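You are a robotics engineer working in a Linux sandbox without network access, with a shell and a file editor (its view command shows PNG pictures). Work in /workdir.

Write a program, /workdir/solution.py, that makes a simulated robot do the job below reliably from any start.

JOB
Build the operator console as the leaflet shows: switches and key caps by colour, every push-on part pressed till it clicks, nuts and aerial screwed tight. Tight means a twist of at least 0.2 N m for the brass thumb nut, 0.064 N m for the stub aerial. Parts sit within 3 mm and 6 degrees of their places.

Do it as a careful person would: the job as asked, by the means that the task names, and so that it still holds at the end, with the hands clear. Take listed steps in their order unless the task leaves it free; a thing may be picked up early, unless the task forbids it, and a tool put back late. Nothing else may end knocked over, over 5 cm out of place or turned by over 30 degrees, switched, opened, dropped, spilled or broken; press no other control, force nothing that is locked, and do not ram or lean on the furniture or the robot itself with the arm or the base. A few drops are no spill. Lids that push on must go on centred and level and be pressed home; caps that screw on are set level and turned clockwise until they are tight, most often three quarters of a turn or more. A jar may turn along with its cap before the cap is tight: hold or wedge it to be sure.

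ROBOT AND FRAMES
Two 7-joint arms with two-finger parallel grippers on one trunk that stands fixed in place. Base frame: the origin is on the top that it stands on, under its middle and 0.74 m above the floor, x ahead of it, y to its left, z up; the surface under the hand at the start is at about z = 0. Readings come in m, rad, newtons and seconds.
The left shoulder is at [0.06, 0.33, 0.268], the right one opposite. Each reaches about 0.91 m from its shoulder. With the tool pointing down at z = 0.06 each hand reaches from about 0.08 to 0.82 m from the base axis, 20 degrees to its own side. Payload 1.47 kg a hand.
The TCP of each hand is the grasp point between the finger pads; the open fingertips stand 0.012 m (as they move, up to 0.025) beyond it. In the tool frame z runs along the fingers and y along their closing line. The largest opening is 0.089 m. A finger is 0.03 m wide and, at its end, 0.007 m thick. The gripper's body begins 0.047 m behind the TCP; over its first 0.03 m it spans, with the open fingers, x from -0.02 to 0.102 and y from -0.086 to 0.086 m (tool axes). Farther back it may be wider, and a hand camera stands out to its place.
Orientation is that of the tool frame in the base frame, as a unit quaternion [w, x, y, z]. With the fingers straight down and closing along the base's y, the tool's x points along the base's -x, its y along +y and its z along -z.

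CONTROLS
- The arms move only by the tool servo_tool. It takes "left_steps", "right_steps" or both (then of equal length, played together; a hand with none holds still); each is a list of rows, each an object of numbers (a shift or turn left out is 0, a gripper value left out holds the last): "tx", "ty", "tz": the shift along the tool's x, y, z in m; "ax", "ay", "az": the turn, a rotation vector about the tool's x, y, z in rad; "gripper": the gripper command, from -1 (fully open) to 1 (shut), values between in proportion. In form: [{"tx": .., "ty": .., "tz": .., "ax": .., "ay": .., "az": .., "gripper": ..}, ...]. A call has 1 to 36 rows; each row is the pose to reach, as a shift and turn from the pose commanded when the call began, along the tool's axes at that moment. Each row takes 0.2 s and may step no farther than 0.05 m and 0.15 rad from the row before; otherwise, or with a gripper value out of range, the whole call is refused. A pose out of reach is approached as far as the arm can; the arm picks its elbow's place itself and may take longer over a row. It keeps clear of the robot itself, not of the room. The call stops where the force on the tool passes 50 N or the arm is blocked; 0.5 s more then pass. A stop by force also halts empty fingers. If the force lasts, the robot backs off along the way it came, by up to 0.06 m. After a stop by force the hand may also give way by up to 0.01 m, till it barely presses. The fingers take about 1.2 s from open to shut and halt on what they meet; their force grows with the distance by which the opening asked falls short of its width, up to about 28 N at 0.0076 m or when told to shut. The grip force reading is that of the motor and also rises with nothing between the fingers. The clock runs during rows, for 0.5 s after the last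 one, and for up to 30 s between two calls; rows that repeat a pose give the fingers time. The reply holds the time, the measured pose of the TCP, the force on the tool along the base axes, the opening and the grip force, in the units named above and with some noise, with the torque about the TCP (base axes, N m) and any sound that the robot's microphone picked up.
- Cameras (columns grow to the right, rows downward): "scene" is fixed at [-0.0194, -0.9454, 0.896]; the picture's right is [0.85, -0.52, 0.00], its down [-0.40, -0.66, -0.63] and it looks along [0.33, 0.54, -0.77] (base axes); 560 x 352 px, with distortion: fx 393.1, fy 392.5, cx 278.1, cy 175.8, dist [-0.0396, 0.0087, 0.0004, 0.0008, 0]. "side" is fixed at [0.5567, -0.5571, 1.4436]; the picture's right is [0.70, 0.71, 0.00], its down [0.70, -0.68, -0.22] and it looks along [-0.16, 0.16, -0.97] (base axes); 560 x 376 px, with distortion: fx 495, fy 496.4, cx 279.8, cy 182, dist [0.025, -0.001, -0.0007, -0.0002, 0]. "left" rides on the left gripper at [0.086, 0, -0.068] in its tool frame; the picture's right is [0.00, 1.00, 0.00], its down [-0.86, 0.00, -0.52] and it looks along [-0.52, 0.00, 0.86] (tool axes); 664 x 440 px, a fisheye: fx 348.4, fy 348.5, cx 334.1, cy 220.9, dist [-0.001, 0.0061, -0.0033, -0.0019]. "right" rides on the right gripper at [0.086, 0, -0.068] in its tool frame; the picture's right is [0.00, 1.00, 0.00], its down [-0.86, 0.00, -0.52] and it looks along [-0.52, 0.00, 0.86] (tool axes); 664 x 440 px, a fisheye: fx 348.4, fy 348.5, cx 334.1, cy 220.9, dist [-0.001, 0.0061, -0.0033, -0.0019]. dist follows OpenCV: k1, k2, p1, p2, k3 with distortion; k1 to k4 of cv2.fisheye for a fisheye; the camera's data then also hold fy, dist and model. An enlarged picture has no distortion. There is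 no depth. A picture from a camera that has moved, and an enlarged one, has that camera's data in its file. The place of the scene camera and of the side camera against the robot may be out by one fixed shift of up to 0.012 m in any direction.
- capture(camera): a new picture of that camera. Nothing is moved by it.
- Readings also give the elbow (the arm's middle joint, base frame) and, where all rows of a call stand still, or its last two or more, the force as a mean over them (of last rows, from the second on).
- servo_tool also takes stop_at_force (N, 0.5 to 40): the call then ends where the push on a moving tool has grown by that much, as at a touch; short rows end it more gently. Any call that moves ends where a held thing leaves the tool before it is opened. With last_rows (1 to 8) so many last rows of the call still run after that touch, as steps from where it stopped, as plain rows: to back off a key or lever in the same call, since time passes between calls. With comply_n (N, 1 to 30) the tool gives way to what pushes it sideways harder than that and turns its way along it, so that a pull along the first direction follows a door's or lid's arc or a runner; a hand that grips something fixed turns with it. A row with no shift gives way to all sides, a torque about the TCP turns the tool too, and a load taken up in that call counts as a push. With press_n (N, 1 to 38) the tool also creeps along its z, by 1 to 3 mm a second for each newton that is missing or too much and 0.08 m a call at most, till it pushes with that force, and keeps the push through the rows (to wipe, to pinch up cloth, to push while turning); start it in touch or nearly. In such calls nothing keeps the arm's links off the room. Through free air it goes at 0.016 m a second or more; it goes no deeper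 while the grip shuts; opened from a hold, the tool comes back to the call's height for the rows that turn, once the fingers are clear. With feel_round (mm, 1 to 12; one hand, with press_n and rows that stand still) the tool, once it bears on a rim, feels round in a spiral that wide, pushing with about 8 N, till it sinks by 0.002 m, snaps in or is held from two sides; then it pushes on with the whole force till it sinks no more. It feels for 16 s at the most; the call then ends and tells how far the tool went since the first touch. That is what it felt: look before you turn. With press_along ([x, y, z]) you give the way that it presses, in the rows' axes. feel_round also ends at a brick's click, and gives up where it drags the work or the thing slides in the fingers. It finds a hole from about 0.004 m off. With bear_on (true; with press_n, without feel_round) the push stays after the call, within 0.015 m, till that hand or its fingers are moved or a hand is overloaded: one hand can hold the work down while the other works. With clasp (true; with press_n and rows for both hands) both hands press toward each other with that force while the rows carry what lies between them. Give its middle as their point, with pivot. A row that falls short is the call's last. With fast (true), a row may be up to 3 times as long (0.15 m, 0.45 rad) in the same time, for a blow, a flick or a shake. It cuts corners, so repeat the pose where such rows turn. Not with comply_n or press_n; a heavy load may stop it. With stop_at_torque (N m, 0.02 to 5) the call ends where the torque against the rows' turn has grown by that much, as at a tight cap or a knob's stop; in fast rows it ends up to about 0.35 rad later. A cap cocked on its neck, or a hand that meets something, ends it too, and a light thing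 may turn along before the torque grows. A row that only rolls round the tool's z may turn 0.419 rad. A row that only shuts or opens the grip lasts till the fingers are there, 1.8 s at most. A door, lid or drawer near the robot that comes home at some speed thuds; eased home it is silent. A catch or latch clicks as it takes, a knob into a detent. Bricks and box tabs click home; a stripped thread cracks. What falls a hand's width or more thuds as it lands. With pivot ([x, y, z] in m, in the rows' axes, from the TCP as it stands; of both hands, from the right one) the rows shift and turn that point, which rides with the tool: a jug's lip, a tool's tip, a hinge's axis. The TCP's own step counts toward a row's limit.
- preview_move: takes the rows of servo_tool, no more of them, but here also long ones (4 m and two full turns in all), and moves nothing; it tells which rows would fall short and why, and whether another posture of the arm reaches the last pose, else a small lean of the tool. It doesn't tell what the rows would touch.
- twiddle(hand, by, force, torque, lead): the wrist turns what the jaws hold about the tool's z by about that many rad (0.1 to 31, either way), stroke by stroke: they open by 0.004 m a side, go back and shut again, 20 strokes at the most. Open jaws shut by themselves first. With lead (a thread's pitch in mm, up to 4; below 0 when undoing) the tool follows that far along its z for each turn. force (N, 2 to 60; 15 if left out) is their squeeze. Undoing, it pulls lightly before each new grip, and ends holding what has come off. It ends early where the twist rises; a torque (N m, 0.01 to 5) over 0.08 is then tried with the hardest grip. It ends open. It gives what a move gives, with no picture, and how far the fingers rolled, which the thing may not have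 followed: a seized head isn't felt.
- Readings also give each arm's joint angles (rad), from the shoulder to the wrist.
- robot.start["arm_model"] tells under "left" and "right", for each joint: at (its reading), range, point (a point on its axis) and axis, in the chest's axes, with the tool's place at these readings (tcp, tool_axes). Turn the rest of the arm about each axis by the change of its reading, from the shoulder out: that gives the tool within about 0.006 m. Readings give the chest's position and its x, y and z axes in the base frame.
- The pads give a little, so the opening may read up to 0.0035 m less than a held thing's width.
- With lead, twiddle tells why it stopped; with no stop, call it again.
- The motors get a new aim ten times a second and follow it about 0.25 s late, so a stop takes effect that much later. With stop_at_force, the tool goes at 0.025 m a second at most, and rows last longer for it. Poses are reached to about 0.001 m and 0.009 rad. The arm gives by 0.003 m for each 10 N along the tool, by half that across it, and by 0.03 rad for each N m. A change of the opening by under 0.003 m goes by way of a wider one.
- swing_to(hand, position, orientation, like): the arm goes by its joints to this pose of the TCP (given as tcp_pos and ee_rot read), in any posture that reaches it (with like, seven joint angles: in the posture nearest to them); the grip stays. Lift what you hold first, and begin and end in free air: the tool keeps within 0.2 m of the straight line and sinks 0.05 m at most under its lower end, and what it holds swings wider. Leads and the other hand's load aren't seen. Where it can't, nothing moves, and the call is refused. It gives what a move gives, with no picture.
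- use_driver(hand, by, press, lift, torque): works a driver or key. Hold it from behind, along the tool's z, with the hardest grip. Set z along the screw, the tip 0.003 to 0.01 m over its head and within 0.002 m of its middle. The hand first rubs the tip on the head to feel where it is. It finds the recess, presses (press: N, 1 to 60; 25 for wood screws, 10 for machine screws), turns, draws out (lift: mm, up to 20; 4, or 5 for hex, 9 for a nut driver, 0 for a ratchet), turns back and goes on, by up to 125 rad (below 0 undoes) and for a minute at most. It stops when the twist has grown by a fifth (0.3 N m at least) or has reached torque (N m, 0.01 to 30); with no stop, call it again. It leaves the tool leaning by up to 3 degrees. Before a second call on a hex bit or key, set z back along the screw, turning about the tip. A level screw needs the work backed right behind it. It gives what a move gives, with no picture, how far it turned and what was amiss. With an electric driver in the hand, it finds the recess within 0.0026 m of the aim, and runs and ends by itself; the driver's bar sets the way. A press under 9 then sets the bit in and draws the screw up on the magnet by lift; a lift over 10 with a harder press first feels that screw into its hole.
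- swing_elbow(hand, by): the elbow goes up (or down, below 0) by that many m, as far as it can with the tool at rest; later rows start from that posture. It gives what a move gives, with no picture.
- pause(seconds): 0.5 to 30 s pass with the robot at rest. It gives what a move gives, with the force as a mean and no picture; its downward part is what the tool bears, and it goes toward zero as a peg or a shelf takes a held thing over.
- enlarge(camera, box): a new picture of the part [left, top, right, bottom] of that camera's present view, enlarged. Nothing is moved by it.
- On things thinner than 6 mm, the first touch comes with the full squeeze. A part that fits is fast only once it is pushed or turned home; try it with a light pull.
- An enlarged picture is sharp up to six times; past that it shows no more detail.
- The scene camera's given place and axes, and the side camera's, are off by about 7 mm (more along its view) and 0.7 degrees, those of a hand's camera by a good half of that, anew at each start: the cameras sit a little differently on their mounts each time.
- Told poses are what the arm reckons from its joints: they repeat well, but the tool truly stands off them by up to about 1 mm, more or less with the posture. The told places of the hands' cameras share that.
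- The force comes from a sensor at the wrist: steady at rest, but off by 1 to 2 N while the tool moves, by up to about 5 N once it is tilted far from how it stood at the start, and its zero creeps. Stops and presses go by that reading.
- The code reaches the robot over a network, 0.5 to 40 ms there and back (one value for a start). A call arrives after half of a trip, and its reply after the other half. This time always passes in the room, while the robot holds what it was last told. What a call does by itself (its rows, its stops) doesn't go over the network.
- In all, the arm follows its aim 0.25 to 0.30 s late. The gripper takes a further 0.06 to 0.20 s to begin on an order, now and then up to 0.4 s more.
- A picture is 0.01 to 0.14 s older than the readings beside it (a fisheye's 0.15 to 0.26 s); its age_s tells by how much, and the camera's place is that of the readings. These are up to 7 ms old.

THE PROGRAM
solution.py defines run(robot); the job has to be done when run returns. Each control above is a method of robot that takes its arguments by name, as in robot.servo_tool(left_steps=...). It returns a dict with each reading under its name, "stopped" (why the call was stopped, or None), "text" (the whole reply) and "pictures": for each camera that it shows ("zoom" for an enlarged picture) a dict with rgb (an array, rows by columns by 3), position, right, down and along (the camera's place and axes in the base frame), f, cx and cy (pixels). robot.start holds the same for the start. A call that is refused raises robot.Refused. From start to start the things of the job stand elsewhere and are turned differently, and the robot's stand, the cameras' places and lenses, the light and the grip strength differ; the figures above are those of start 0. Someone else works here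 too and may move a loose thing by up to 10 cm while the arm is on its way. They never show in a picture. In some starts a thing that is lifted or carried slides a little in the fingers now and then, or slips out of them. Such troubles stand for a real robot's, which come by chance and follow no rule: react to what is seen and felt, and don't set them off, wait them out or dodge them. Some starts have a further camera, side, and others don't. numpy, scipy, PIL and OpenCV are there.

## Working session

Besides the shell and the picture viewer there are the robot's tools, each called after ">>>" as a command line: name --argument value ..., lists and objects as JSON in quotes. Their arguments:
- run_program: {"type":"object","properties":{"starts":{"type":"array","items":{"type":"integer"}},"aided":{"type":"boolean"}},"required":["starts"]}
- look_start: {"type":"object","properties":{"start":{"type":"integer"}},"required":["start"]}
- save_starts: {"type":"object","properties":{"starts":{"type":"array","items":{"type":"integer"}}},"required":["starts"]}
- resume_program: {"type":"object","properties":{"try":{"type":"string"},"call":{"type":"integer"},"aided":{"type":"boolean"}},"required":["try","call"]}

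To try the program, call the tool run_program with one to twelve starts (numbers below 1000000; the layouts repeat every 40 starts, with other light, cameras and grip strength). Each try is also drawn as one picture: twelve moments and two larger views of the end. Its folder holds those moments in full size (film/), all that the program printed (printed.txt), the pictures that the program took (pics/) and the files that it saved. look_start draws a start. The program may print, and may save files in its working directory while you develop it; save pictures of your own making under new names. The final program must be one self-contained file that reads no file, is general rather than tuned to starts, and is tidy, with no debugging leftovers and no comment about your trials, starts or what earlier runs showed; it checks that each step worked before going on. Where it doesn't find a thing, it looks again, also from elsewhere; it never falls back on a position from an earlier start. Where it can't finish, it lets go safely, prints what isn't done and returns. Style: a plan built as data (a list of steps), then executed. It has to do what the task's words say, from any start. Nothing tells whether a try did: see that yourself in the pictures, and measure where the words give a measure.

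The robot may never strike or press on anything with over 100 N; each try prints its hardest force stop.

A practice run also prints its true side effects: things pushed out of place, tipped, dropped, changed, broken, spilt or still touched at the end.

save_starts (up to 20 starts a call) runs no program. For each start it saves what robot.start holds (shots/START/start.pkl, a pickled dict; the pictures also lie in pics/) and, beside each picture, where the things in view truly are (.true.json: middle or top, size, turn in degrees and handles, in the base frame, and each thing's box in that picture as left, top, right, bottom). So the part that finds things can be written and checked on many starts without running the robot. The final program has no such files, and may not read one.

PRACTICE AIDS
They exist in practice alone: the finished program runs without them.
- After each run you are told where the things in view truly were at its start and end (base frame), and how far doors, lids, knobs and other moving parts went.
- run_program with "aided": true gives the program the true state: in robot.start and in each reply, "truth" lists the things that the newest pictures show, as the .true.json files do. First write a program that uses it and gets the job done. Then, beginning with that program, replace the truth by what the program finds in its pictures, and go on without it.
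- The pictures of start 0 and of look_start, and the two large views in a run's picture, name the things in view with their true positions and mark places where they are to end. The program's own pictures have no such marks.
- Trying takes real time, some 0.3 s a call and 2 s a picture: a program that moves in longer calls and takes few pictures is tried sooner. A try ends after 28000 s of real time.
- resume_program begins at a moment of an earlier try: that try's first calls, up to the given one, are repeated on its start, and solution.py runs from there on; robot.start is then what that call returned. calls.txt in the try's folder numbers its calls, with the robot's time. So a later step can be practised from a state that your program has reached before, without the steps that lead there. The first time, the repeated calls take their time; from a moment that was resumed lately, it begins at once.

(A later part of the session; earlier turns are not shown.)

>>> run_program --starts '[42,48,56,58,66,32,33,75,36,37,38,39]'

```text
start 42: the program ran to its end; ended at 470 s after 368 calls; force stops 0; side effects: none; picture: runs/022_start42/film.png
truly, at the start (base frame, m): battery pack middle [0.466, 0.43, 0.01], turned 96.0 degrees; circuit board middle [0.199, -0.384, 0.009], turned -65.0 degrees; face plate middle [0.257, 0.337, 0.009], turned -90.0 degrees; rumble motor middle [0.492, 0.26, 0.011], turned -89.0 degrees; brass thumb nut middle [0.483, 0.198, 0.008], turned -73.0 degrees; rumble motor middle [0.531, 0.348, 0.011], turned -148.0 degrees; brass thumb nut middle [0.491, 0.131, 0.008], turned -48.0 degrees; joystick module middle [0.486, -0.018, 0.018], turned -35.0 degrees; joystick grip middle [0.408, -0.45, 0.019], turned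 42.0 degrees; encoder module middle [0.29, -0.238, 0.017], turned -175.0 degrees; speed knob middle [0.517, -0.143, 0.008], turned -130.0 degrees; green key switch middle [0.389, -0.327, 0.016], turned -68.0 degrees; green key cap middle [0.496, -0.312, 0.007], turned 15.0 degrees; yellow key switch middle [0.331, -0.18, 0.016], turned -149.0 degrees; yellow key cap middle [0.449, -0.346, 0.007], turned 61.0 degrees; blue key switch middle [0.325, -0.349, 0.016], turned -144.0 degrees
truly, at the end (base frame, m): battery pack middle [0.461, 0.167, 0.018], turned 70.0 degrees; circuit board middle [0.211, -0.409, 0.009], turned -90.0 degrees; face plate middle [0.249, 0.404, 0.009], turned -73.0 degrees; rumble motor middle [0.437, 0.104, 0.019], turned -116.0 degrees; brass thumb nut middle [0.524, 0.207, 0.008], turned 115.0 degrees; rumble motor middle [0.484, 0.232, 0.019], turned -168.0 degrees; brass thumb nut middle [0.496, 0.131, 0.008], turned -59.0 degrees; joystick module middle [0.486, -0.018, 0.018], turned -35.0 degrees; joystick grip middle [0.408, -0.45, 0.019], turned 42.0 degrees; encoder module middle [0.29, -0.238, 0.017], turned -175.0 degrees; speed knob middle [0.517, -0.143, 0.008], turned -130.0 degrees; green key switch middle [0.389, -0.327, 0.016], turned -68.0 degrees; green key cap middle [0.496, -0.312, 0.007], turned 15.0 degrees; yellow key switch middle [0.331, -0.18, 0.016], turned -149.0 degrees; yellow key cap middle [0.449, -0.346, 0.007], turned 61.0 degrees; blue key switch middle [0.325, -0.349, 0.016], turned -144.0 degrees
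board: the board has slid in the fingers
board: the shell is no longer where it was
board: the shell is no longer where it was
board: the shell is no longer where it was
board: the shell is no longer where it was
board: the shell is no longer where it was
board: the shell is no longer where it was
board: the shell is no longer where it was
board: the shell is no longer where it was
board: the shell is no longer where it was
Stopped: the board could not be fitted. Not fitted: board, encoder, joystick, red switch, blue switch, yellow switch, green switch, plate, nut, nut, red cap, blue cap, yellow cap, green cap, knob, grip, aerial.

start 48: the program ran to its end; ended at 1575 s after 903 calls; force stops 0; side effects: none; picture: runs/022_start48/film.png
truly, at the start (base frame, m): battery pack middle [0.397, -0.144, 0.01], turned -20.0 degrees; circuit board middle [0.107, -0.637, 0.009], turned -137.0 degrees; face plate middle [0.159, -0.164, 0.009], turned 172.0 degrees; rumble motor middle [0.352, 0.024, 0.011], turned -5.0 degrees; brass thumb nut middle [0.492, -0.046, 0.008], turned -171.0 degrees; rumble motor middle [0.404, 0.019, 0.011], turned -118.0 degrees; brass thumb nut middle [0.467, -0.105, 0.008], turned -58.0 degrees; joystick module middle [0.45, -0.242, 0.018], turned -44.0 degrees; joystick grip middle [0.485, -0.674, 0.019], turned -81.0 degrees; encoder module middle [0.563, -0.738, 0.017], turned 6.0 degrees; speed knob middle [0.255, -0.644, 0.008], turned -73.0 degrees; green key switch middle [0.511, -0.714, 0.016], turned 33.0 degrees; green key cap middle [0.505, -0.557, 0.007], turned -124.0 degrees; yellow key switch middle [0.288, -0.582, 0.016], turned -75.0 degrees; yellow key cap middle [0.434, -0.839, 0.007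], turned 66.0 degrees; blue key switch middle [0.407, -0.8, 0.016], turned -137.0 degrees
truly, at the end (base frame, m): battery pack middle [0.383, -0.415, 0.018], turned -90.0 degrees; circuit board middle [0.309, -0.416, 0.019], turned -90.0 degrees; face plate middle [0.336, -0.415, 0.04], turned -89.0 degrees; rumble motor middle [0.382, -0.482, 0.019], turned -73.0 degrees; brass thumb nut middle [0.364, -0.303, 0.042], turned 169.0 degrees; rumble motor middle [0.381, -0.346, 0.019], turned -140.0 degrees; brass thumb nut middle [0.366, -0.527, 0.042], turned -158.0 degrees; joystick module middle [0.313, -0.344, 0.031], turned -89.0 degrees; joystick grip middle [0.313, -0.344, 0.057], turned -36.0 degrees; encoder module middle [0.334, -0.484, 0.03], turned 91.0 degrees; speed knob middle [0.334, -0.484, 0.045], turned -13.0 degrees; green key switch middle [0.291, -0.39, 0.029], turned 91.0 degrees; green key cap middle [0.291, -0.39, 0.044], turned -168.0 degrees; yellow key switch middle [0.291, -0.42, 0.029], turned -89.0 degrees; yellow key cap middle [0.291, -0.42, 0.044], turned 21.0 degrees; blue key switch middle [0.292, -0.45, 0.029], turned -180.0 degrees
battery: the battery has slid in the fingers
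green switch: the green switch is no longer where it was
nut: the fingers did not close on the nut
nut: the nut is no longer where it was
The console is built.

start 56: the program ran to its end; ended at 1798 s after 1085 calls; force stops 0; side effects: none; picture: runs/022_start56/film.png
truly, at the start (base frame, m): battery pack middle [0.617, 0.42, 0.01], turned -158.0 degrees; circuit board middle [0.135, -0.146, 0.009], turned -83.0 degrees; face plate middle [0.231, 0.475, 0.009], turned -173.0 degrees; rumble motor middle [0.36, 0.316, 0.011], turned 120.0 degrees; brass thumb nut middle [0.419, 0.42, 0.008], turned 102.0 degrees; rumble motor middle [0.49, 0.185, 0.011], turned -50.0 degrees; brass thumb nut middle [0.563, 0.338, 0.008], turned 57.0 degrees; joystick module middle [0.265, 0.285, 0.018], turned -77.0 degrees; joystick grip middle [0.485, -0.113, 0.019], turned -158.0 degrees; encoder module middle [0.24, -0.321, 0.017], turned -142.0 degrees; speed knob middle [0.479, 0.109, 0.008], turned -50.0 degrees; green key switch middle [0.329, -0.084, 0.016], turned -118.0 degrees; green key cap middle [0.509, -0.066, 0.007], turned -60.0 degrees; yellow key switch middle [0.312, -0.12, 0.016], turned -126.0 degrees; yellow key cap middle [0.295, -0.261, 0.007], turned 25.0 degrees; blue key switch middle [0.326, -0.207, 0.016], turned -2.0 degrees
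truly, at the end (base frame, m): battery pack middle [0.36, -0.041, 0.018], turned -125.0 degrees; circuit board middle [0.301, 0.002, 0.019], turned -126.0 degrees; face plate middle [0.322, -0.012, 0.04], turned -126.0 degrees; rumble motor middle [0.319, -0.096, 0.019], turned 105.0 degrees; brass thumb nut middle [0.412, 0.059, 0.042], turned -84.0 degrees; rumble motor middle [0.399, 0.014, 0.019], turned -64.0 degrees; brass thumb nut middle [0.279, -0.121, 0.042], turned -70.0 degrees; joystick module middle [0.347, 0.057, 0.031], turned -126.0 degrees; joystick grip middle [0.485, -0.113, 0.019], turned -158.0 degrees; encoder module middle [0.28, -0.067, 0.03], turned 144.0 degrees; speed knob middle [0.479, 0.109, 0.008], turned -50.0 degrees; green key switch middle [0.302, 0.033, 0.029], turned -126.0 degrees; green key cap middle [0.509, -0.066, 0.007], turned -60.0 degrees; yellow key switch middle [0.284, 0.009, 0.029], turned -126.0 degrees; yellow key cap middle [0.295, -0.261, 0.007], turned 25.0 degrees; blue key switch middle [0.266, -0.015, 0.029], turned -126.0 degrees
green switch: the green switch has slid in the fingers
green switch: the green switch has slid in the fingers
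plate: the plate has slid in the fingers
plate: the plate is no longer where it was
nut: the shell is no longer where it was
nut: the nut is no longer where it was
nut: the nut is no longer where it was
nut: the right hand was stopped on its way
nut: the nut is no longer where it was
nut: the left hand was stopped on its way
nut: the nut is no longer where it was
nut: the nut is no longer where it was
nut: the right hand was stopped on its way
nut: the nut is no longer where it was
nut: the left hand was stopped on its way
Stopped: the nut could not be fitted. Not fitted: nut, red cap, blue cap, yellow cap, green cap, knob, grip, aerial.
While withdrawing: the nut is no longer where it was

start 58: the program ran to its end; ended at 2303 s after 1266 calls; force stops 0; side effects: none; picture: runs/022_start58/film.png
truly, at the start (base frame, m): battery pack middle [0.353, 0.375, 0.01], turned 131.0 degrees; circuit board middle [0.169, -0.182, 0.009], turned 104.0 degrees; face plate middle [0.113, 0.511, 0.009], turned -175.0 degrees; rumble motor middle [0.47, 0.311, 0.011], turned -101.0 degrees; brass thumb nut middle [0.509, 0.436, 0.008], turned 167.0 degrees; rumble motor middle [0.431, 0.161, 0.011], turned 88.0 degrees; brass thumb nut middle [0.441, 0.226, 0.008], turned -52.0 degrees; joystick module middle [0.427, 0.332, 0.018], turned 86.0 degrees; joystick grip middle [0.56, -0.164, 0.019], turned 134.0 degrees; encoder module middle [0.158, -0.02, 0.017], turned -21.0 degrees; speed knob middle [0.498, -0.137, 0.008], turned 127.0 degrees; green key switch middle [0.28, -0.133, 0.016], turned -128.0 degrees; green key cap middle [0.468, -0.076, 0.007], turned 135.0 degrees; yellow key switch middle [0.301, -0.064, 0.016], turned 48.0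 degrees; yellow key cap middle [0.422, -0.218, 0.007], turned -29.0 degrees; blue key switch middle [0.34, -0.189, 0.016], turned 43.0 degrees
truly, at the end (base frame, m): battery pack middle [0.332, 0.138, 0.018], turned 90.0 degrees; circuit board middle [0.259, 0.137, 0.019], turned -90.0 degrees; face plate middle [0.285, 0.137, 0.04], turned -90.0 degrees; rumble motor middle [0.331, 0.205, 0.019], turned -56.0 degrees; brass thumb nut middle [0.314, 0.249, 0.042], turned 55.0 degrees; rumble motor middle [0.332, 0.069, 0.019], turned 6.0 degrees; brass thumb nut middle [0.315, 0.025, 0.042], turned -130.0 degrees; joystick module middle [0.263, 0.209, 0.031], turned 90.0 degrees; joystick grip middle [0.263, 0.209, 0.057], turned 149.0 degrees; encoder module middle [0.284, 0.069, 0.03], turned 1.0 degrees; speed knob middle [0.284, 0.069, 0.045], turned 140.0 degrees; green key switch middle [0.241, 0.163, 0.029], turned -179.0 degrees; green key cap middle [0.241, 0.163, 0.044], turned 91.0 degrees; yellow key switch middle [0.241, 0.133, 0.029], turned 1.0 degrees; yellow key cap middle [0.241, 0.133, 0.044], turned -74.0 degrees; blue key switch middle [0.241, 0.103, 0.029], turned 1.0 degrees
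motor: the fingers did not close on the motor
motor: the motor is no longer where it was
board: the shell is no longer where it was
aerial: the aerial is no longer where it was
aerial: the aerial is no longer where it was
aerial: the aerial is no longer where it was
aerial: the aerial is no longer where it was
aerial: the aerial is no longer where it was
aerial: the aerial is no longer where it was
aerial: no good hold on the aerial was found
aerial: the fingers did not close on the lying aerial
aerial: the fingers did not close on the aerial
aerial: the fingers did not close on the aerial
Stopped: the aerial could not be fitted. Not fitted: aerial.

start 66: the program ran to its end; ended at 1483 s after 860 calls; force stops 0; side effects: none; picture: runs/022_start66/film.png
truly, at the start (base frame, m): battery pack middle [0.48, 0.546, 0.01], turned -68.0 degrees; circuit board middle [0.185, -0.18, 0.009], turned -151.0 degrees; face plate middle [0.241, 0.374, 0.009], turned -83.0 degrees; rumble motor middle [0.49, 0.346, 0.011], turned 131.0 degrees; brass thumb nut middle [0.45, 0.271, 0.008], turned -46.0 degrees; rumble motor middle [0.509, 0.13, 0.011], turned 70.0 degrees; brass thumb nut middle [0.527, 0.221, 0.008], turned -26.0 degrees; joystick module middle [0.545, 0.312, 0.018], turned 67.0 degrees; joystick grip middle [0.452, -0.081, 0.019], turned 71.0 degrees; encoder module middle [0.221, -0.307, 0.017], turned -131.0 degrees; speed knob middle [0.663, -0.193, 0.008], turned -61.0 degrees; green key switch middle [0.484, -0.131, 0.016], turned -57.0 degrees; green key cap middle [0.491, -0.169, 0.007], turned -80.0 degrees; yellow key switch middle [0.492, -0.08, 0.016], turned -105.0 degrees; yellow key cap middle [0.419, -0.263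, 0.007], turned -145.0 degrees; blue key switch middle [0.36, -0.181, 0.016], turned -170.0 degrees
truly, at the end (base frame, m): battery pack middle [0.382, 0.085, 0.018], turned -90.0 degrees; circuit board middle [0.309, 0.085, 0.019], turned -90.0 degrees; face plate middle [0.334, 0.084, 0.04], turned -90.0 degrees; rumble motor middle [0.382, 0.017, 0.019], turned 101.0 degrees; brass thumb nut middle [0.365, -0.027, 0.042], turned -140.0 degrees; rumble motor middle [0.381, 0.153, 0.019], turned 115.0 degrees; brass thumb nut middle [0.364, 0.197, 0.042], turned -31.0 degrees; joystick module middle [0.313, 0.157, 0.031], turned 0.0 degrees; joystick grip middle [0.313, 0.157, 0.057], turned 109.0 degrees; encoder module middle [0.333, 0.017, 0.03], turned -89.0 degrees; speed knob middle [0.333, 0.017, 0.045], turned -120.0 degrees; green key switch middle [0.291, 0.111, 0.029], turned -91.0 degrees; green key cap middle [0.291, 0.111, 0.044], turned -15.0 degrees; yellow key switch middle [0.291, 0.081, 0.029], turned 180.0 degrees; yellow key cap middle [0.291, 0.081, 0.044], turned -77.0 degrees; blue key switch middle [0.291, 0.051, 0.029], turned -180.0 degrees
joystick: the joystick is no longer where it was
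joystick: the joystick is no longer where it was
The console is built.

start 32: the program ran to its end; ended at 465 s after 357 calls; force stops 0; side effects: oc switch blue is still touched; picture: runs/022_start32/film.png
truly, at the start (base frame, m): battery pack middle [0.425, 0.047, 0.01], turned -1.0 degrees; circuit board middle [0.062, -0.527, 0.009], turned 74.0 degrees; face plate middle [0.253, 0.05, 0.009], turned -100.0 degrees; rumble motor middle [0.42, -0.128, 0.011], turned 167.0 degrees; brass thumb nut middle [0.39, 0.115, 0.008], turned -29.0 degrees; rumble motor middle [0.443, -0.376, 0.011], turned -12.0 degrees; brass thumb nut middle [0.412, -0.027, 0.008], turned -111.0 degrees; joystick module middle [0.441, -0.194, 0.018], turned 132.0 degrees; joystick grip middle [0.447, -0.433, 0.019], turned 137.0 degrees; encoder module middle [0.583, -0.55, 0.017], turned 23.0 degrees; speed knob middle [0.492, -0.673, 0.008], turned -156.0 degrees; green key switch middle [0.251, -0.502, 0.016], turned -58.0 degrees; green key cap middle [0.29, -0.558, 0.007], turned -141.0 degrees; yellow key switch middle [0.166, -0.396, 0.016], turned -21.0 degrees; yellow key cap middle [0.204, -0.609, 0.007], turned -62.0 degrees; blue key switch middle [0.419, -0.543, 0.016], turned -15.0 degrees
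truly, at the end (base frame, m): battery pack middle [0.333, -0.264, 0.018], turned -90.0 degrees; circuit board middle [0.26, -0.265, 0.019], turned -90.0 degrees; face plate middle [0.253, 0.05, 0.009], turned -100.0 degrees; rumble motor middle [0.332, -0.333, 0.019], turned -171.0 degrees; brass thumb nut middle [0.39, 0.115, 0.008], turned -29.0 degrees; rumble motor middle [0.332, -0.197, 0.019], turned -12.0 degrees; brass thumb nut middle [0.412, -0.027, 0.008], turned -111.0 degrees; joystick module middle [0.264, -0.193, 0.031], turned 90.0 degrees; joystick grip middle [0.447, -0.433, 0.019], turned 137.0 degrees; encoder module middle [0.284, -0.333, 0.03], turned 90.0 degrees; speed knob middle [0.492, -0.673, 0.008], turned -156.0 degrees; green key switch middle [0.251, -0.502, 0.016], turned -58.0 degrees; green key cap middle [0.29, -0.558, 0.007], turned -141.0 degrees; yellow key switch middle [0.166, -0.396, 0.016], turned -21.0 degrees; yellow key cap middle [0.204, -0.609, 0.007], turned -62.0 degrees; blue key switch middle [0.241, -0.797, 0.345], turned -69.0 degrees
Stopped: it found no way there; nothing moved. Not fitted: blue switch, yellow switch, green switch, plate, nut, nut, red cap, blue cap, yellow cap, green cap, knob, grip, aerial.
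While withdrawing: it found no way there; nothing moved

start 33: the program ran to its end; ended at 1376 s after 808 calls; force stops 0; side effects: none; picture: runs/022_start33/film.png
truly, at the start (base frame, m): battery pack middle [0.439, 0.04, 0.01], turned -141.0 degrees; circuit board middle [0.188, -0.575, 0.009], turned 54.0 degrees; face plate middle [0.228, 0.104, 0.009], turned -165.0 degrees; rumble motor middle [0.533, -0.141, 0.011], turned 124.0 degrees; brass thumb nut middle [0.485, -0.028, 0.008], turned -9.0 degrees; rumble motor middle [0.536, 0.151, 0.011], turned -123.0 degrees; brass thumb nut middle [0.476, 0.101, 0.008], turned -174.0 degrees; joystick module middle [0.481, -0.204, 0.018], turned -133.0 degrees; joystick grip middle [0.411, -0.637, 0.019], turned -1.0 degrees; encoder module middle [0.573, -0.622, 0.017], turned -13.0 degrees; speed knob middle [0.506, -0.654, 0.008], turned -130.0 degrees; green key switch middle [0.275, -0.392, 0.016], turned 141.0 degrees; green key cap middle [0.34, -0.484, 0.007], turned -85.0 degrees; yellow key switch middle [0.391, -0.377, 0.016], turned -36.0 degrees; yellow key cap middle [0.326, -0.548, 0.007], turned -152.0 degrees; blue key switch middle [0.441, -0.581, 0.016], turned 7.0 degrees
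truly, at the end (base frame, m): battery pack middle [0.382, -0.215, 0.018], turned 90.0 degrees; circuit board middle [0.308, -0.214, 0.019], turned -90.0 degrees; face plate middle [0.334, -0.215, 0.04], turned -91.0 degrees; rumble motor middle [0.381, -0.283, 0.019], turned -33.0 degrees; brass thumb nut middle [0.364, -0.327, 0.042], turned -5.0 degrees; rumble motor middle [0.382, -0.147, 0.019], turned -100.0 degrees; brass thumb nut middle [0.365, -0.103, 0.042], turned 148.0 degrees; joystick module middle [0.312, -0.142, 0.031], turned 180.0 degrees; joystick grip middle [0.312, -0.142, 0.057], turned 96.0 degrees; encoder module middle [0.332, -0.282, 0.03], turned 1.0 degrees; speed knob middle [0.332, -0.282, 0.045], turned -72.0 degrees; green key switch middle [0.29, -0.188, 0.029], turned -90.0 degrees; green key cap middle [0.29, -0.188, 0.044], turned 49.0 degrees; yellow key switch middle [0.29, -0.218, 0.029], turned 0.0 degrees; yellow key cap middle [0.29, -0.218, 0.044], turned 50.0 degrees; blue key switch middle [0.29, -0.248, 0.029], turned -180.0 degrees
The console is built.

start 75: the program ran to its end; ended at 415 s after 423 calls; force stops 0; side effects: none; picture: runs/022_start75/film.png
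truly, at the start (base frame, m): battery pack middle [0.649, -0.144, 0.01], turned 179.0 degrees; circuit board middle [0.095, -0.526, 0.009], turned 132.0 degrees; face plate middle [0.258, -0.106, 0.009], turned -112.0 degrees; rumble motor middle [0.59, -0.153, 0.011], turned 31.0 degrees; brass thumb nut middle [0.424, -0.085, 0.008], turned -57.0 degrees; rumble motor middle [0.479, -0.415, 0.011], turned 144.0 degrees; brass thumb nut middle [0.444, -0.227, 0.008], turned -151.0 degrees; joystick module middle [0.505, -0.271, 0.018], turned 83.0 degrees; joystick grip middle [0.595, -0.732, 0.019], turned 125.0 degrees; encoder module middle [0.324, -0.575, 0.017], turned 97.0 degrees; speed knob middle [0.486, -0.507, 0.008], turned -87.0 degrees; green key switch middle [0.366, -0.693, 0.016], turned 72.0 degrees; green key cap middle [0.478, -0.657, 0.007], turned -75.0 degrees; yellow key switch middle [0.279, -0.638, 0.016], turned -11.0 degrees; yellow key cap middle [0.315, -0.745, 0.007], turned -145.0 degrees; blue key switch middle [0.41, -0.813, 0.016], turned -87.0 degrees
truly, at the end (base frame, m): battery pack middle [0.649, -0.144, 0.01], turned 179.0 degrees; circuit board middle [0.095, -0.526, 0.009], turned 132.0 degrees; face plate middle [0.258, -0.106, 0.009], turned -112.0 degrees; rumble motor middle [0.382, -0.483, 0.019], turned -127.0 degrees; brass thumb nut middle [0.424, -0.085, 0.008], turned -57.0 degrees; rumble motor middle [0.382, -0.347, 0.019], turned 167.0 degrees; brass thumb nut middle [0.444, -0.227, 0.008], turned -151.0 degrees; joystick module middle [0.505, -0.271, 0.018], turned 83.0 degrees; joystick grip middle [0.595, -0.732, 0.019], turned 125.0 degrees; encoder module middle [0.324, -0.575, 0.017], turned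 97.0 degrees; speed knob middle [0.486, -0.507, 0.008], turned -87.0 degrees; green key switch middle [0.366, -0.693, 0.016], turned 72.0 degrees; green key cap middle [0.478, -0.657, 0.007], turned -75.0 degrees; yellow key switch middle [0.279, -0.638, 0.016], turned -11.0 degrees; yellow key cap middle [0.315, -0.745, 0.007], turned -145.0 degrees; blue key switch middle [0.41, -0.813, 0.016], turned -87.0 degrees
battery: no good hold on the battery was found
battery: no good hold on the battery was found
battery: no good hold on the battery was found
battery: no good hold on the battery was found
battery: no good hold on the battery was found
battery: no good hold on the battery was found
battery: no good hold on the battery was found
battery: no good hold on the battery was found
battery: no good hold on the battery was found
battery: no good hold on the battery was found
Stopped: the battery could not be fitted. Not fitted: battery, board, encoder, joystick, red switch, blue switch, yellow switch, green switch, plate, nut, nut, red cap, blue cap, yellow cap, green cap, knob, grip, aerial.

start 36: the program ran to its end; ended at 1343 s after 912 calls; force stops 0; side effects: none; picture: runs/022_start36/film.png
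truly, at the start (base frame, m): battery pack middle [0.516, 0.116, 0.01], turned -5.0 degrees; circuit board middle [0.211, -0.447, 0.009], turned 56.0 degrees; face plate middle [0.218, 0.169, 0.009], turned -79.0 degrees; rumble motor middle [0.459, 0.213, 0.011], turned 156.0 degrees; brass thumb nut middle [0.446, 0.149, 0.008], turned -162.0 degrees; rumble motor middle [0.498, 0.062, 0.011], turned -92.0 degrees; brass thumb nut middle [0.5, -0.075, 0.008], turned -78.0 degrees; joystick module middle [0.202, -0.104, 0.018], turned 99.0 degrees; joystick grip middle [0.383, -0.628, 0.019], turned -109.0 degrees; encoder module middle [0.485, -0.335, 0.017], turned -37.0 degrees; speed knob middle [0.573, -0.58, 0.008], turned -23.0 degrees; green key switch middle [0.459, -0.42, 0.016], turned -35.0 degrees; green key cap middle [0.418, -0.394, 0.007], turned -32.0 degrees; yellow key switch middle [0.361, -0.322, 0.016], turned -153.0 degrees; yellow key cap middle [0.384, -0.494, 0.007], turned -110.0 degrees; blue key switch middle [0.287, -0.593, 0.016], turned -60.0 degrees
truly, at the end (base frame, m): battery pack middle [0.382, -0.165, 0.018], turned 91.0 degrees; circuit board middle [0.309, -0.164, 0.019], turned -90.0 degrees; face plate middle [0.334, -0.165, 0.04], turned -90.0 degrees; rumble motor middle [0.381, -0.096, 0.019], turned 148.0 degrees; brass thumb nut middle [0.364, -0.052, 0.042], turned 139.0 degrees; rumble motor middle [0.382, -0.232, 0.019], turned -25.0 degrees; brass thumb nut middle [0.365, -0.276, 0.042], turned -120.0 degrees; joystick module middle [0.313, -0.092, 0.031], turned 0.0 degrees; joystick grip middle [0.383, -0.628, 0.019], turned -109.0 degrees; encoder module middle [0.333, -0.232, 0.03], turned -91.0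 degrees; speed knob middle [0.573, -0.58, 0.008], turned -23.0 degrees; green key switch middle [0.291, -0.138, 0.029], turned 90.0 degrees; green key cap middle [0.401, -0.311, 0.007], turned 1.0 degrees; yellow key switch middle [0.291, -0.168, 0.029], turned 0.0 degrees; yellow key cap middle [0.291, -0.168, 0.044], turned 3.0 degrees; blue key switch middle [0.291, -0.198, 0.029], turned 90.0 degrees
green cap: the green cap is no longer where it was
green cap: no good hold on the green cap was found
green cap: no good hold on the green cap was found
green cap: no good hold on the green cap was found
green cap: no good hold on the green cap was found
green cap: no good hold on the green cap was found
green cap: no good hold on the green cap was found
green cap: no good hold on the green cap was found
green cap: no good hold on the green cap was found
green cap: no good hold on the green cap was found
Stopped: the green cap could not be fitted. Not fitted: green cap, knob, grip, aerial.

start 37: the program ran to its end; ended at 1766 s after 1031 calls; force stops 0; side effects: none; picture: runs/022_start37/film.png
truly, at the start (base frame, m): battery pack middle [0.424, 0.053, 0.01], turned -24.0 degrees; circuit board middle [0.114, -0.502, 0.009], turned 53.0 degrees; face plate middle [0.269, 0.12, 0.009], turned 95.0 degrees; rumble motor middle [0.516, -0.29, 0.011], turned 21.0 degrees; brass thumb nut middle [0.533, 0.062, 0.008], turned -171.0 degrees; rumble motor middle [0.101, -0.16, 0.011], turned -70.0 degrees; brass thumb nut middle [0.433, -0.007, 0.008], turned -88.0 degrees; joystick module middle [0.495, -0.068, 0.018], turned -124.0 degrees; joystick grip middle [0.464, -0.601, 0.019], turned 137.0 degrees; encoder module middle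 [0.27, -0.451, 0.017], turned 32.0 degrees; speed knob middle [0.409, -0.675, 0.008], turned -169.0 degrees; green key switch middle [0.332, -0.409, 0.016], turned -74.0 degrees; green key cap middle [0.479, -0.487, 0.007], turned 65.0 degrees; yellow key switch middle [0.468, -0.328, 0.016], turned -64.0 degrees; yellow key cap middle [0.312, -0.547, 0.007], turned 88.0 degrees; blue key switch middle [0.297, -0.601, 0.016], turned -99.0 degrees
truly, at the end (base frame, m): battery pack middle [0.383, -0.215, 0.018], turned -90.0 degrees; circuit board middle [0.309, -0.214, 0.019], turned -90.0 degrees; face plate middle [0.335, -0.214, 0.04], turned -90.0 degrees; rumble motor middle [0.382, -0.146, 0.019], turned 34.0 degrees; brass thumb nut middle [0.365, -0.326, 0.042], turned 146.0 degrees; brass thumb nut middle [0.365, -0.102, 0.042], turned -99.0 degrees; joystick module middle [0.313, -0.142, 0.031], turned -179.0 degrees; joystick grip middle [0.313, -0.142, 0.057], turned 167.0 degrees; encoder module middle [0.334, -0.281, 0.03], turned 90.0 degrees; speed knob middle [0.334, -0.281, 0.045], turned -147.0 degrees; green key switch middle [0.291, -0.188, 0.029], turned 0.0 degrees; green key cap middle [0.291, -0.188, 0.044], turned 19.0 degrees; yellow key switch middle [0.291, -0.218, 0.029], turned 1.0 degrees; yellow key cap middle [0.291, -0.218, 0.044], turned -159.0 degrees; blue key switch middle [0.291, -0.248, 0.029], turned -90.0 degrees; blue key cap middle [0.291, -0.248, 0.044], turned -77.0 degrees
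motor: the fingers did not close on the motor
motor: the motor is no longer where it was
board: the board is no longer where it was
blue switch: the blue switch is no longer where it was
red cap: the red cap is no longer where it was
green cap: the green cap has slid in the fingers
The console is built.

start 38: the program ran to its end; ended at 1437 s after 817 calls; force stops 0; side effects: none; picture: runs/022_start38/film.png
truly, at the start (base frame, m): battery pack middle [0.472, 0.073, 0.01], turned -171.0 degrees; circuit board middle [0.189, -0.452, 0.009], turned 3.0 degrees; face plate middle [0.211, 0.076, 0.009], turned -152.0 degrees; rumble motor middle [0.483, -0.122, 0.011], turned -4.0 degrees; brass thumb nut middle [0.611, 0.054, 0.008], turned -107.0 degrees; rumble motor middle [0.517, 0.235, 0.011], turned -9.0 degrees; brass thumb nut middle [0.435, -0.05, 0.008], turned -100.0 degrees; joystick module middle [0.503, -0.189, 0.018], turned -89.0 degrees; joystick grip middle [0.521, -0.618, 0.019], turned 18.0 degrees; encoder module middle [0.314, -0.381, 0.017], turned -174.0 degrees; speed knob middle [0.451, -0.697, 0.008], turned -69.0 degrees; green key switch middle [0.327, -0.425, 0.016], turned -150.0 degrees; green key cap middle [0.512, -0.459, 0.007], turned -5.0 degrees; yellow key switch middle [0.465, -0.364, 0.016], turned -87.0 degrees; yellow key cap middle [0.391, -0.592, 0.007], turned -142.0 degrees; blue key switch middle [0.32, -0.547, 0.016], turned -70.0 degrees
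truly, at the end (base frame, m): battery pack middle [0.382, -0.215, 0.018], turned -90.0 degrees; circuit board middle [0.308, -0.215, 0.019], turned -90.0 degrees; face plate middle [0.335, -0.214, 0.04], turned -91.0 degrees; rumble motor middle [0.382, -0.147, 0.019], turned 41.0 degrees; brass thumb nut middle [0.364, -0.327, 0.042], turned 166.0 degrees; rumble motor middle [0.381, -0.283, 0.019], turned 14.0 degrees; brass thumb nut middle [0.365, -0.103, 0.042], turned -137.0 degrees; joystick module middle [0.313, -0.143, 0.031], turned 179.0 degrees; joystick grip middle [0.313, -0.143, 0.057], turned 48.0 degrees; encoder module middle [0.332, -0.283, 0.03], turned -91.0 degrees; speed knob middle [0.332, -0.283, 0.045], turned -47.0 degrees; green key switch middle [0.29, -0.189, 0.029], turned 0.0 degrees; green key cap middle [0.29, -0.189, 0.044], turned 17.0 degrees; yellow key switch middle [0.29, -0.219, 0.029], turned 0.0 degrees; yellow key cap middle [0.29, -0.219, 0.044], turned -8.0 degrees; blue key switch middle [0.29, -0.249, 0.029], turned -91.0 degrees
blue cap: the fingers did not close on the blue cap
blue cap: the blue cap is no longer where it was
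The console is built.

start 39: the program ran to its end; ended at 1471 s after 846 calls; force stops 0; side effects: none; picture: runs/022_start39/film.png
truly, at the start (base frame, m): battery pack middle [0.481, 0.443, 0.01], turned -5.0 degrees; circuit board middle [0.218, -0.332, 0.009], turned 64.0 degrees; face plate middle [0.321, 0.325, 0.009], turned -91.0 degrees; rumble motor middle [0.168, 0.158, 0.011], turned -60.0 degrees; brass thumb nut middle [0.478, 0.319, 0.008], turned 36.0 degrees; rumble motor middle [0.491, 0.086, 0.011], turned 115.0 degrees; brass thumb nut middle [0.498, 0.265, 0.008], turned -104.0 degrees; joystick module middle [0.517, 0.156, 0.018], turned 10.0 degrees; joystick grip middle [0.493, -0.498, 0.019], turned 74.0 degrees; encoder module middle [0.408, -0.455, 0.017], turned 172.0 degrees; speed knob middle [0.495, -0.289, 0.008], turned -77.0 degrees; green key switch middle [0.267, -0.191, 0.016], turned -153.0 degrees; green key cap middle [0.342, -0.237, 0.007], turned -139.0 degrees; yellow key switch middle [0.464, -0.043, 0.016], turned -156.0 degrees; yellow key cap middle [0.442, -0.359, 0.007], turned -66.0 degrees; blue key switch middle [0.332, -0.379, 0.016], turned 115.0 degrees
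truly, at the end (base frame, m): battery pack middle [0.382, -0.015, 0.018], turned -90.0 degrees; circuit board middle [0.309, -0.014, 0.019], turned -90.0 degrees; face plate middle [0.335, -0.015, 0.04], turned -90.0 degrees; rumble motor middle [0.382, -0.082, 0.019], turned -22.0 degrees; brass thumb nut middle [0.365, -0.126, 0.042], turned -45.0 degrees; rumble motor middle [0.382, 0.054, 0.019], turned 160.0 degrees; brass thumb nut middle [0.365, 0.098, 0.042], turned -131.0 degrees; joystick module middle [0.313, 0.058, 0.031], turned -1.0 degrees; joystick grip middle [0.313, 0.058, 0.057], turned 157.0 degrees; encoder module middle [0.333, -0.082, 0.03], turned -180.0 degrees; speed knob middle [0.333, -0.082, 0.045], turned -91.0 degrees; green key switch middle [0.291, 0.012, 0.029], turned -90.0 degrees; green key cap middle [0.291, 0.012, 0.044], turned -72.0 degrees; yellow key switch middle [0.291, -0.018, 0.029], turned -90.0 degrees; yellow key cap middle [0.291, -0.018, 0.044], turned 24.0 degrees; blue key switch middle [0.291, -0.048, 0.029], turned -180.0 degrees
red switch: the red switch has slid in the fingers
The console is built.
```

```bash
cd /workdir; cat > dev/f.sh <<'E'
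f () { grep -v "] elbow" runs/${R:-022}_start$1/log.txt | awk -v a=$2 -v b=$3 '{t=$1; gsub(/\[/,"",t); split(t,x,"/"); if (x[1]+0>=a && x[1]+0<=b) print}' | sed -e 's/ q \[.*//; s/^\[\([0-9]*\)\/[0-9]*\] /\1 /; s/, /,/g; s/mrad//g; s/ gf [^ ]*//' | cut -c1-${4:-150}; }
E
source dev/f.sh; grep "=====" runs/022_start42/log.txt; f 42 255 380 200
```

```text
[158/343] ===== motor call 123
[218/429] ===== motor call 158
[256/498] ===== battery call 192
[297/571] ===== board call 226
256 deck 0.76 [0.3,-0.3,0.0]mm [0,0,-1]
256 guide 0.76 [0.0,0.0,0.0]mm [0,0,0] v29
256 after 0.98 [-0.0,-0.1,-0.1]mm [0,0,0] v29
256 ===== battery call 192
265 measured battery(0.467,0.430,7;0.77) moved [0.0,0.2] v30
276 held 0.86 [-0.389,-0.065,-6.901] free 0.86 [-0.4,-0.1,-0.0]mm [-6,0,-3] v31
278 picked left w 0.05 [0.47,0.43,0.09,-3.03,0.0]
283 held 0.90 [0.029,-0.008,0.732] free 0.91 [-0.3,-0.0,-0.3]mm [-5,3,5] v32
283 deck 0.75 [0.3,0.1,0.0]mm [0,0,1]
283 guide 0.75 [-0.0,0.0,-0.0]mm [0,0,0] v32
283 held 0.89 [0.094,0.022,1.089] free 0.91 [-0.3,0.0,-0.3]mm [-5,3,5] v32
288 over 7.00 [-0.7,0.1] F [0,0,0]
290 touch -0.40 [0.5,0.0] F [0,0,1]
292 press -0.60 [0.8,-0.4] F [-2,1,5]
297 deck 0.51 [-0.2,-0.0,-0.0]mm [0,0,0]
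297 guide 0.51 [-0.0,-0.0,-0.0]mm [0,0,0] v33
297 after 0.94 [0.1,-0.0,-1.0]mm [0,0,6] v33
297 ===== board call 226
314 deck 0.81 [-0.0,-0.8,0.0]mm [0,0,-4]
314 guide 0.81 [-0.0,-0.0,0.0]mm [0,0,0] v34
321 measured board(0.199,-0.384,-65;0.85) moved [-0.0,-0.1] v35
333 held 0.74 [0.292,-0.089,0.882] free 0.74 [0.2,-0.1,0.1]mm [2,-3,1] v36
335 picked right w 0.0208 [0.22,-0.38,0.1,-1.15,0.25]
341 held 0.18 [2.244,0.881,12.567] free 0.21 [6.6,-0.9,-7.1]mm [-78,-66,-31] v37
341 MISHAP the board has slid in the fingers
```

View /workdir/runs/022_start42/film.png

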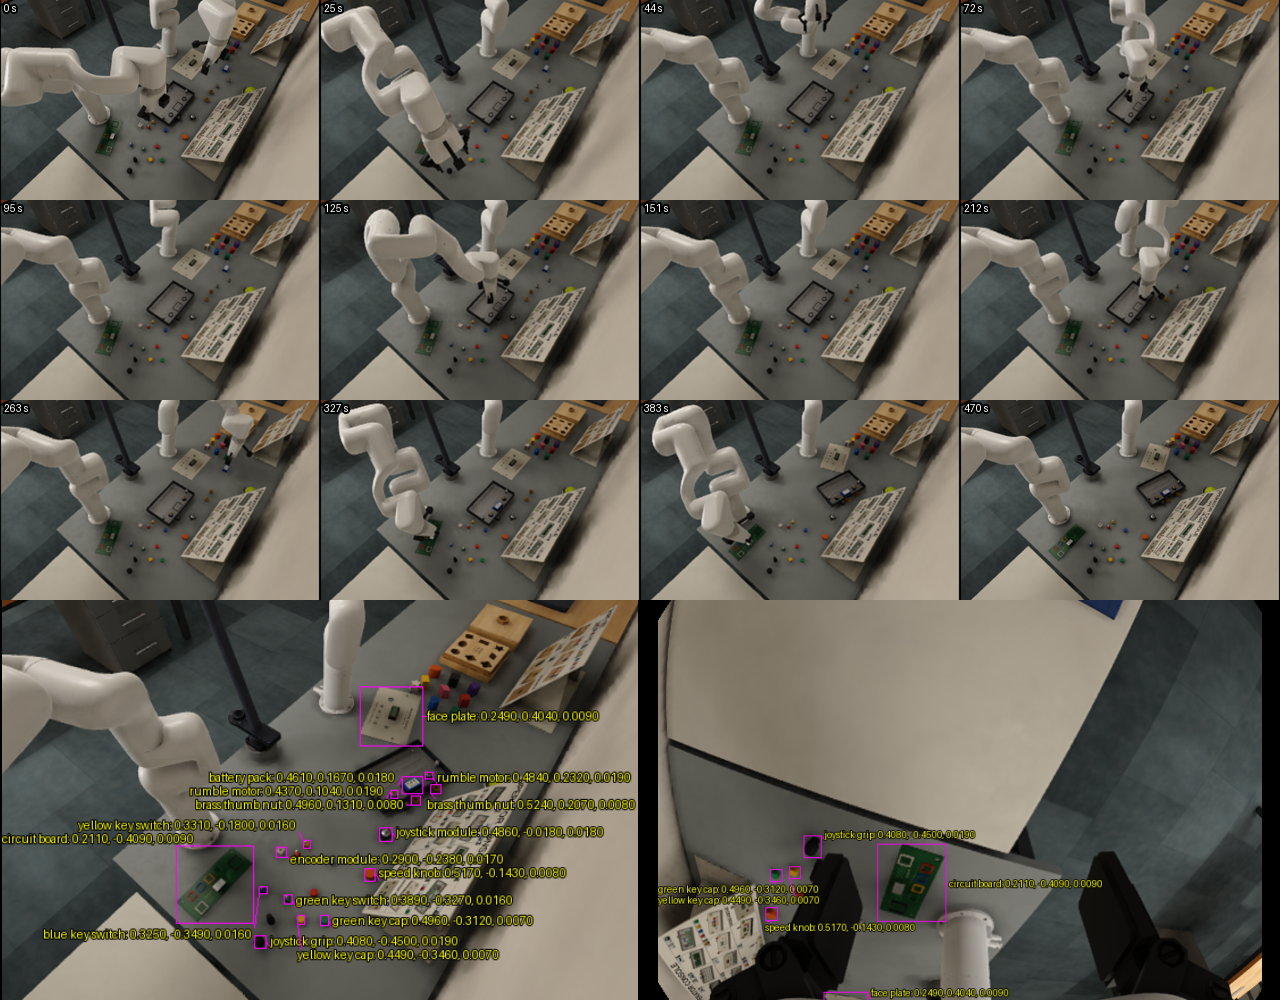

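```bash
cd /workdir/dev; source f.sh; cd ..; f 42 341 420 200; cd dev; python3 view.py 022_start42 34 36 37 38; cd ..; awk '$0 ~ /^(24[5-9]|25[0-9]|26[0-5]) /' runs/022_start42/calls.txt | cut -c1-200; head -3 runs/022_start42/calls.txt | cut -c1-200
```

```text
341 held 0.18 [2.244,0.881,12.567] free 0.21 [6.6,-0.9,-7.1]mm [-78,-66,-31] v37
341 MISHAP the board has slid in the fingers
383 set down board(0.210,-0.405,-90;1.00)
389 deck 0.02121 [-0.0,-1.1,-0.0]mm [0,0,-1]
389 MISHAP the shell is no longer where it was
394 observe [0.335,-0.015] v39
399 deck 0.01973 [0.8,-0.5,0.0]mm [0,0,6]
399 MISHAP the shell is no longer where it was
402 observe [0.335,-0.015] v41
408 deck 0.02235 [0.5,-1.0,0.0]mm [0,0,3]
408 MISHAP the shell is no longer where it was
411 observe [0.335,-0.015] v43
417 deck 0.02115 [0.7,-0.6,0.0]mm [0,0,5]
417 MISHAP the shell is no longer where it was
420 observe [0.335,-0.015] v45
245 322.6 s servo_tool
246 324.9 s servo_tool
247 325.9 s servo_tool
248 326.9 s servo_tool
249 327.9 s servo_tool
250 330.7 s servo_tool
251 332.1 s servo_tool
252 333.1 s pause
253 333.1 s enlarge
254 334.8 s servo_tool
255 334.9 s preview_move
256 337.7 s servo_tool
257 338.4 s servo_tool
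258 339.4 s servo_tool
259 340.2 s servo_tool
260 341.3 s pause
261 341.3 s enlarge
262 344.3 s servo_tool
263 345.1 s servo_tool
264 345.1 s preview_move
265 346.7 s servo_tool
1 0.1 s capture
2 0.1 s capture
3 1.3 s servo_tool
```

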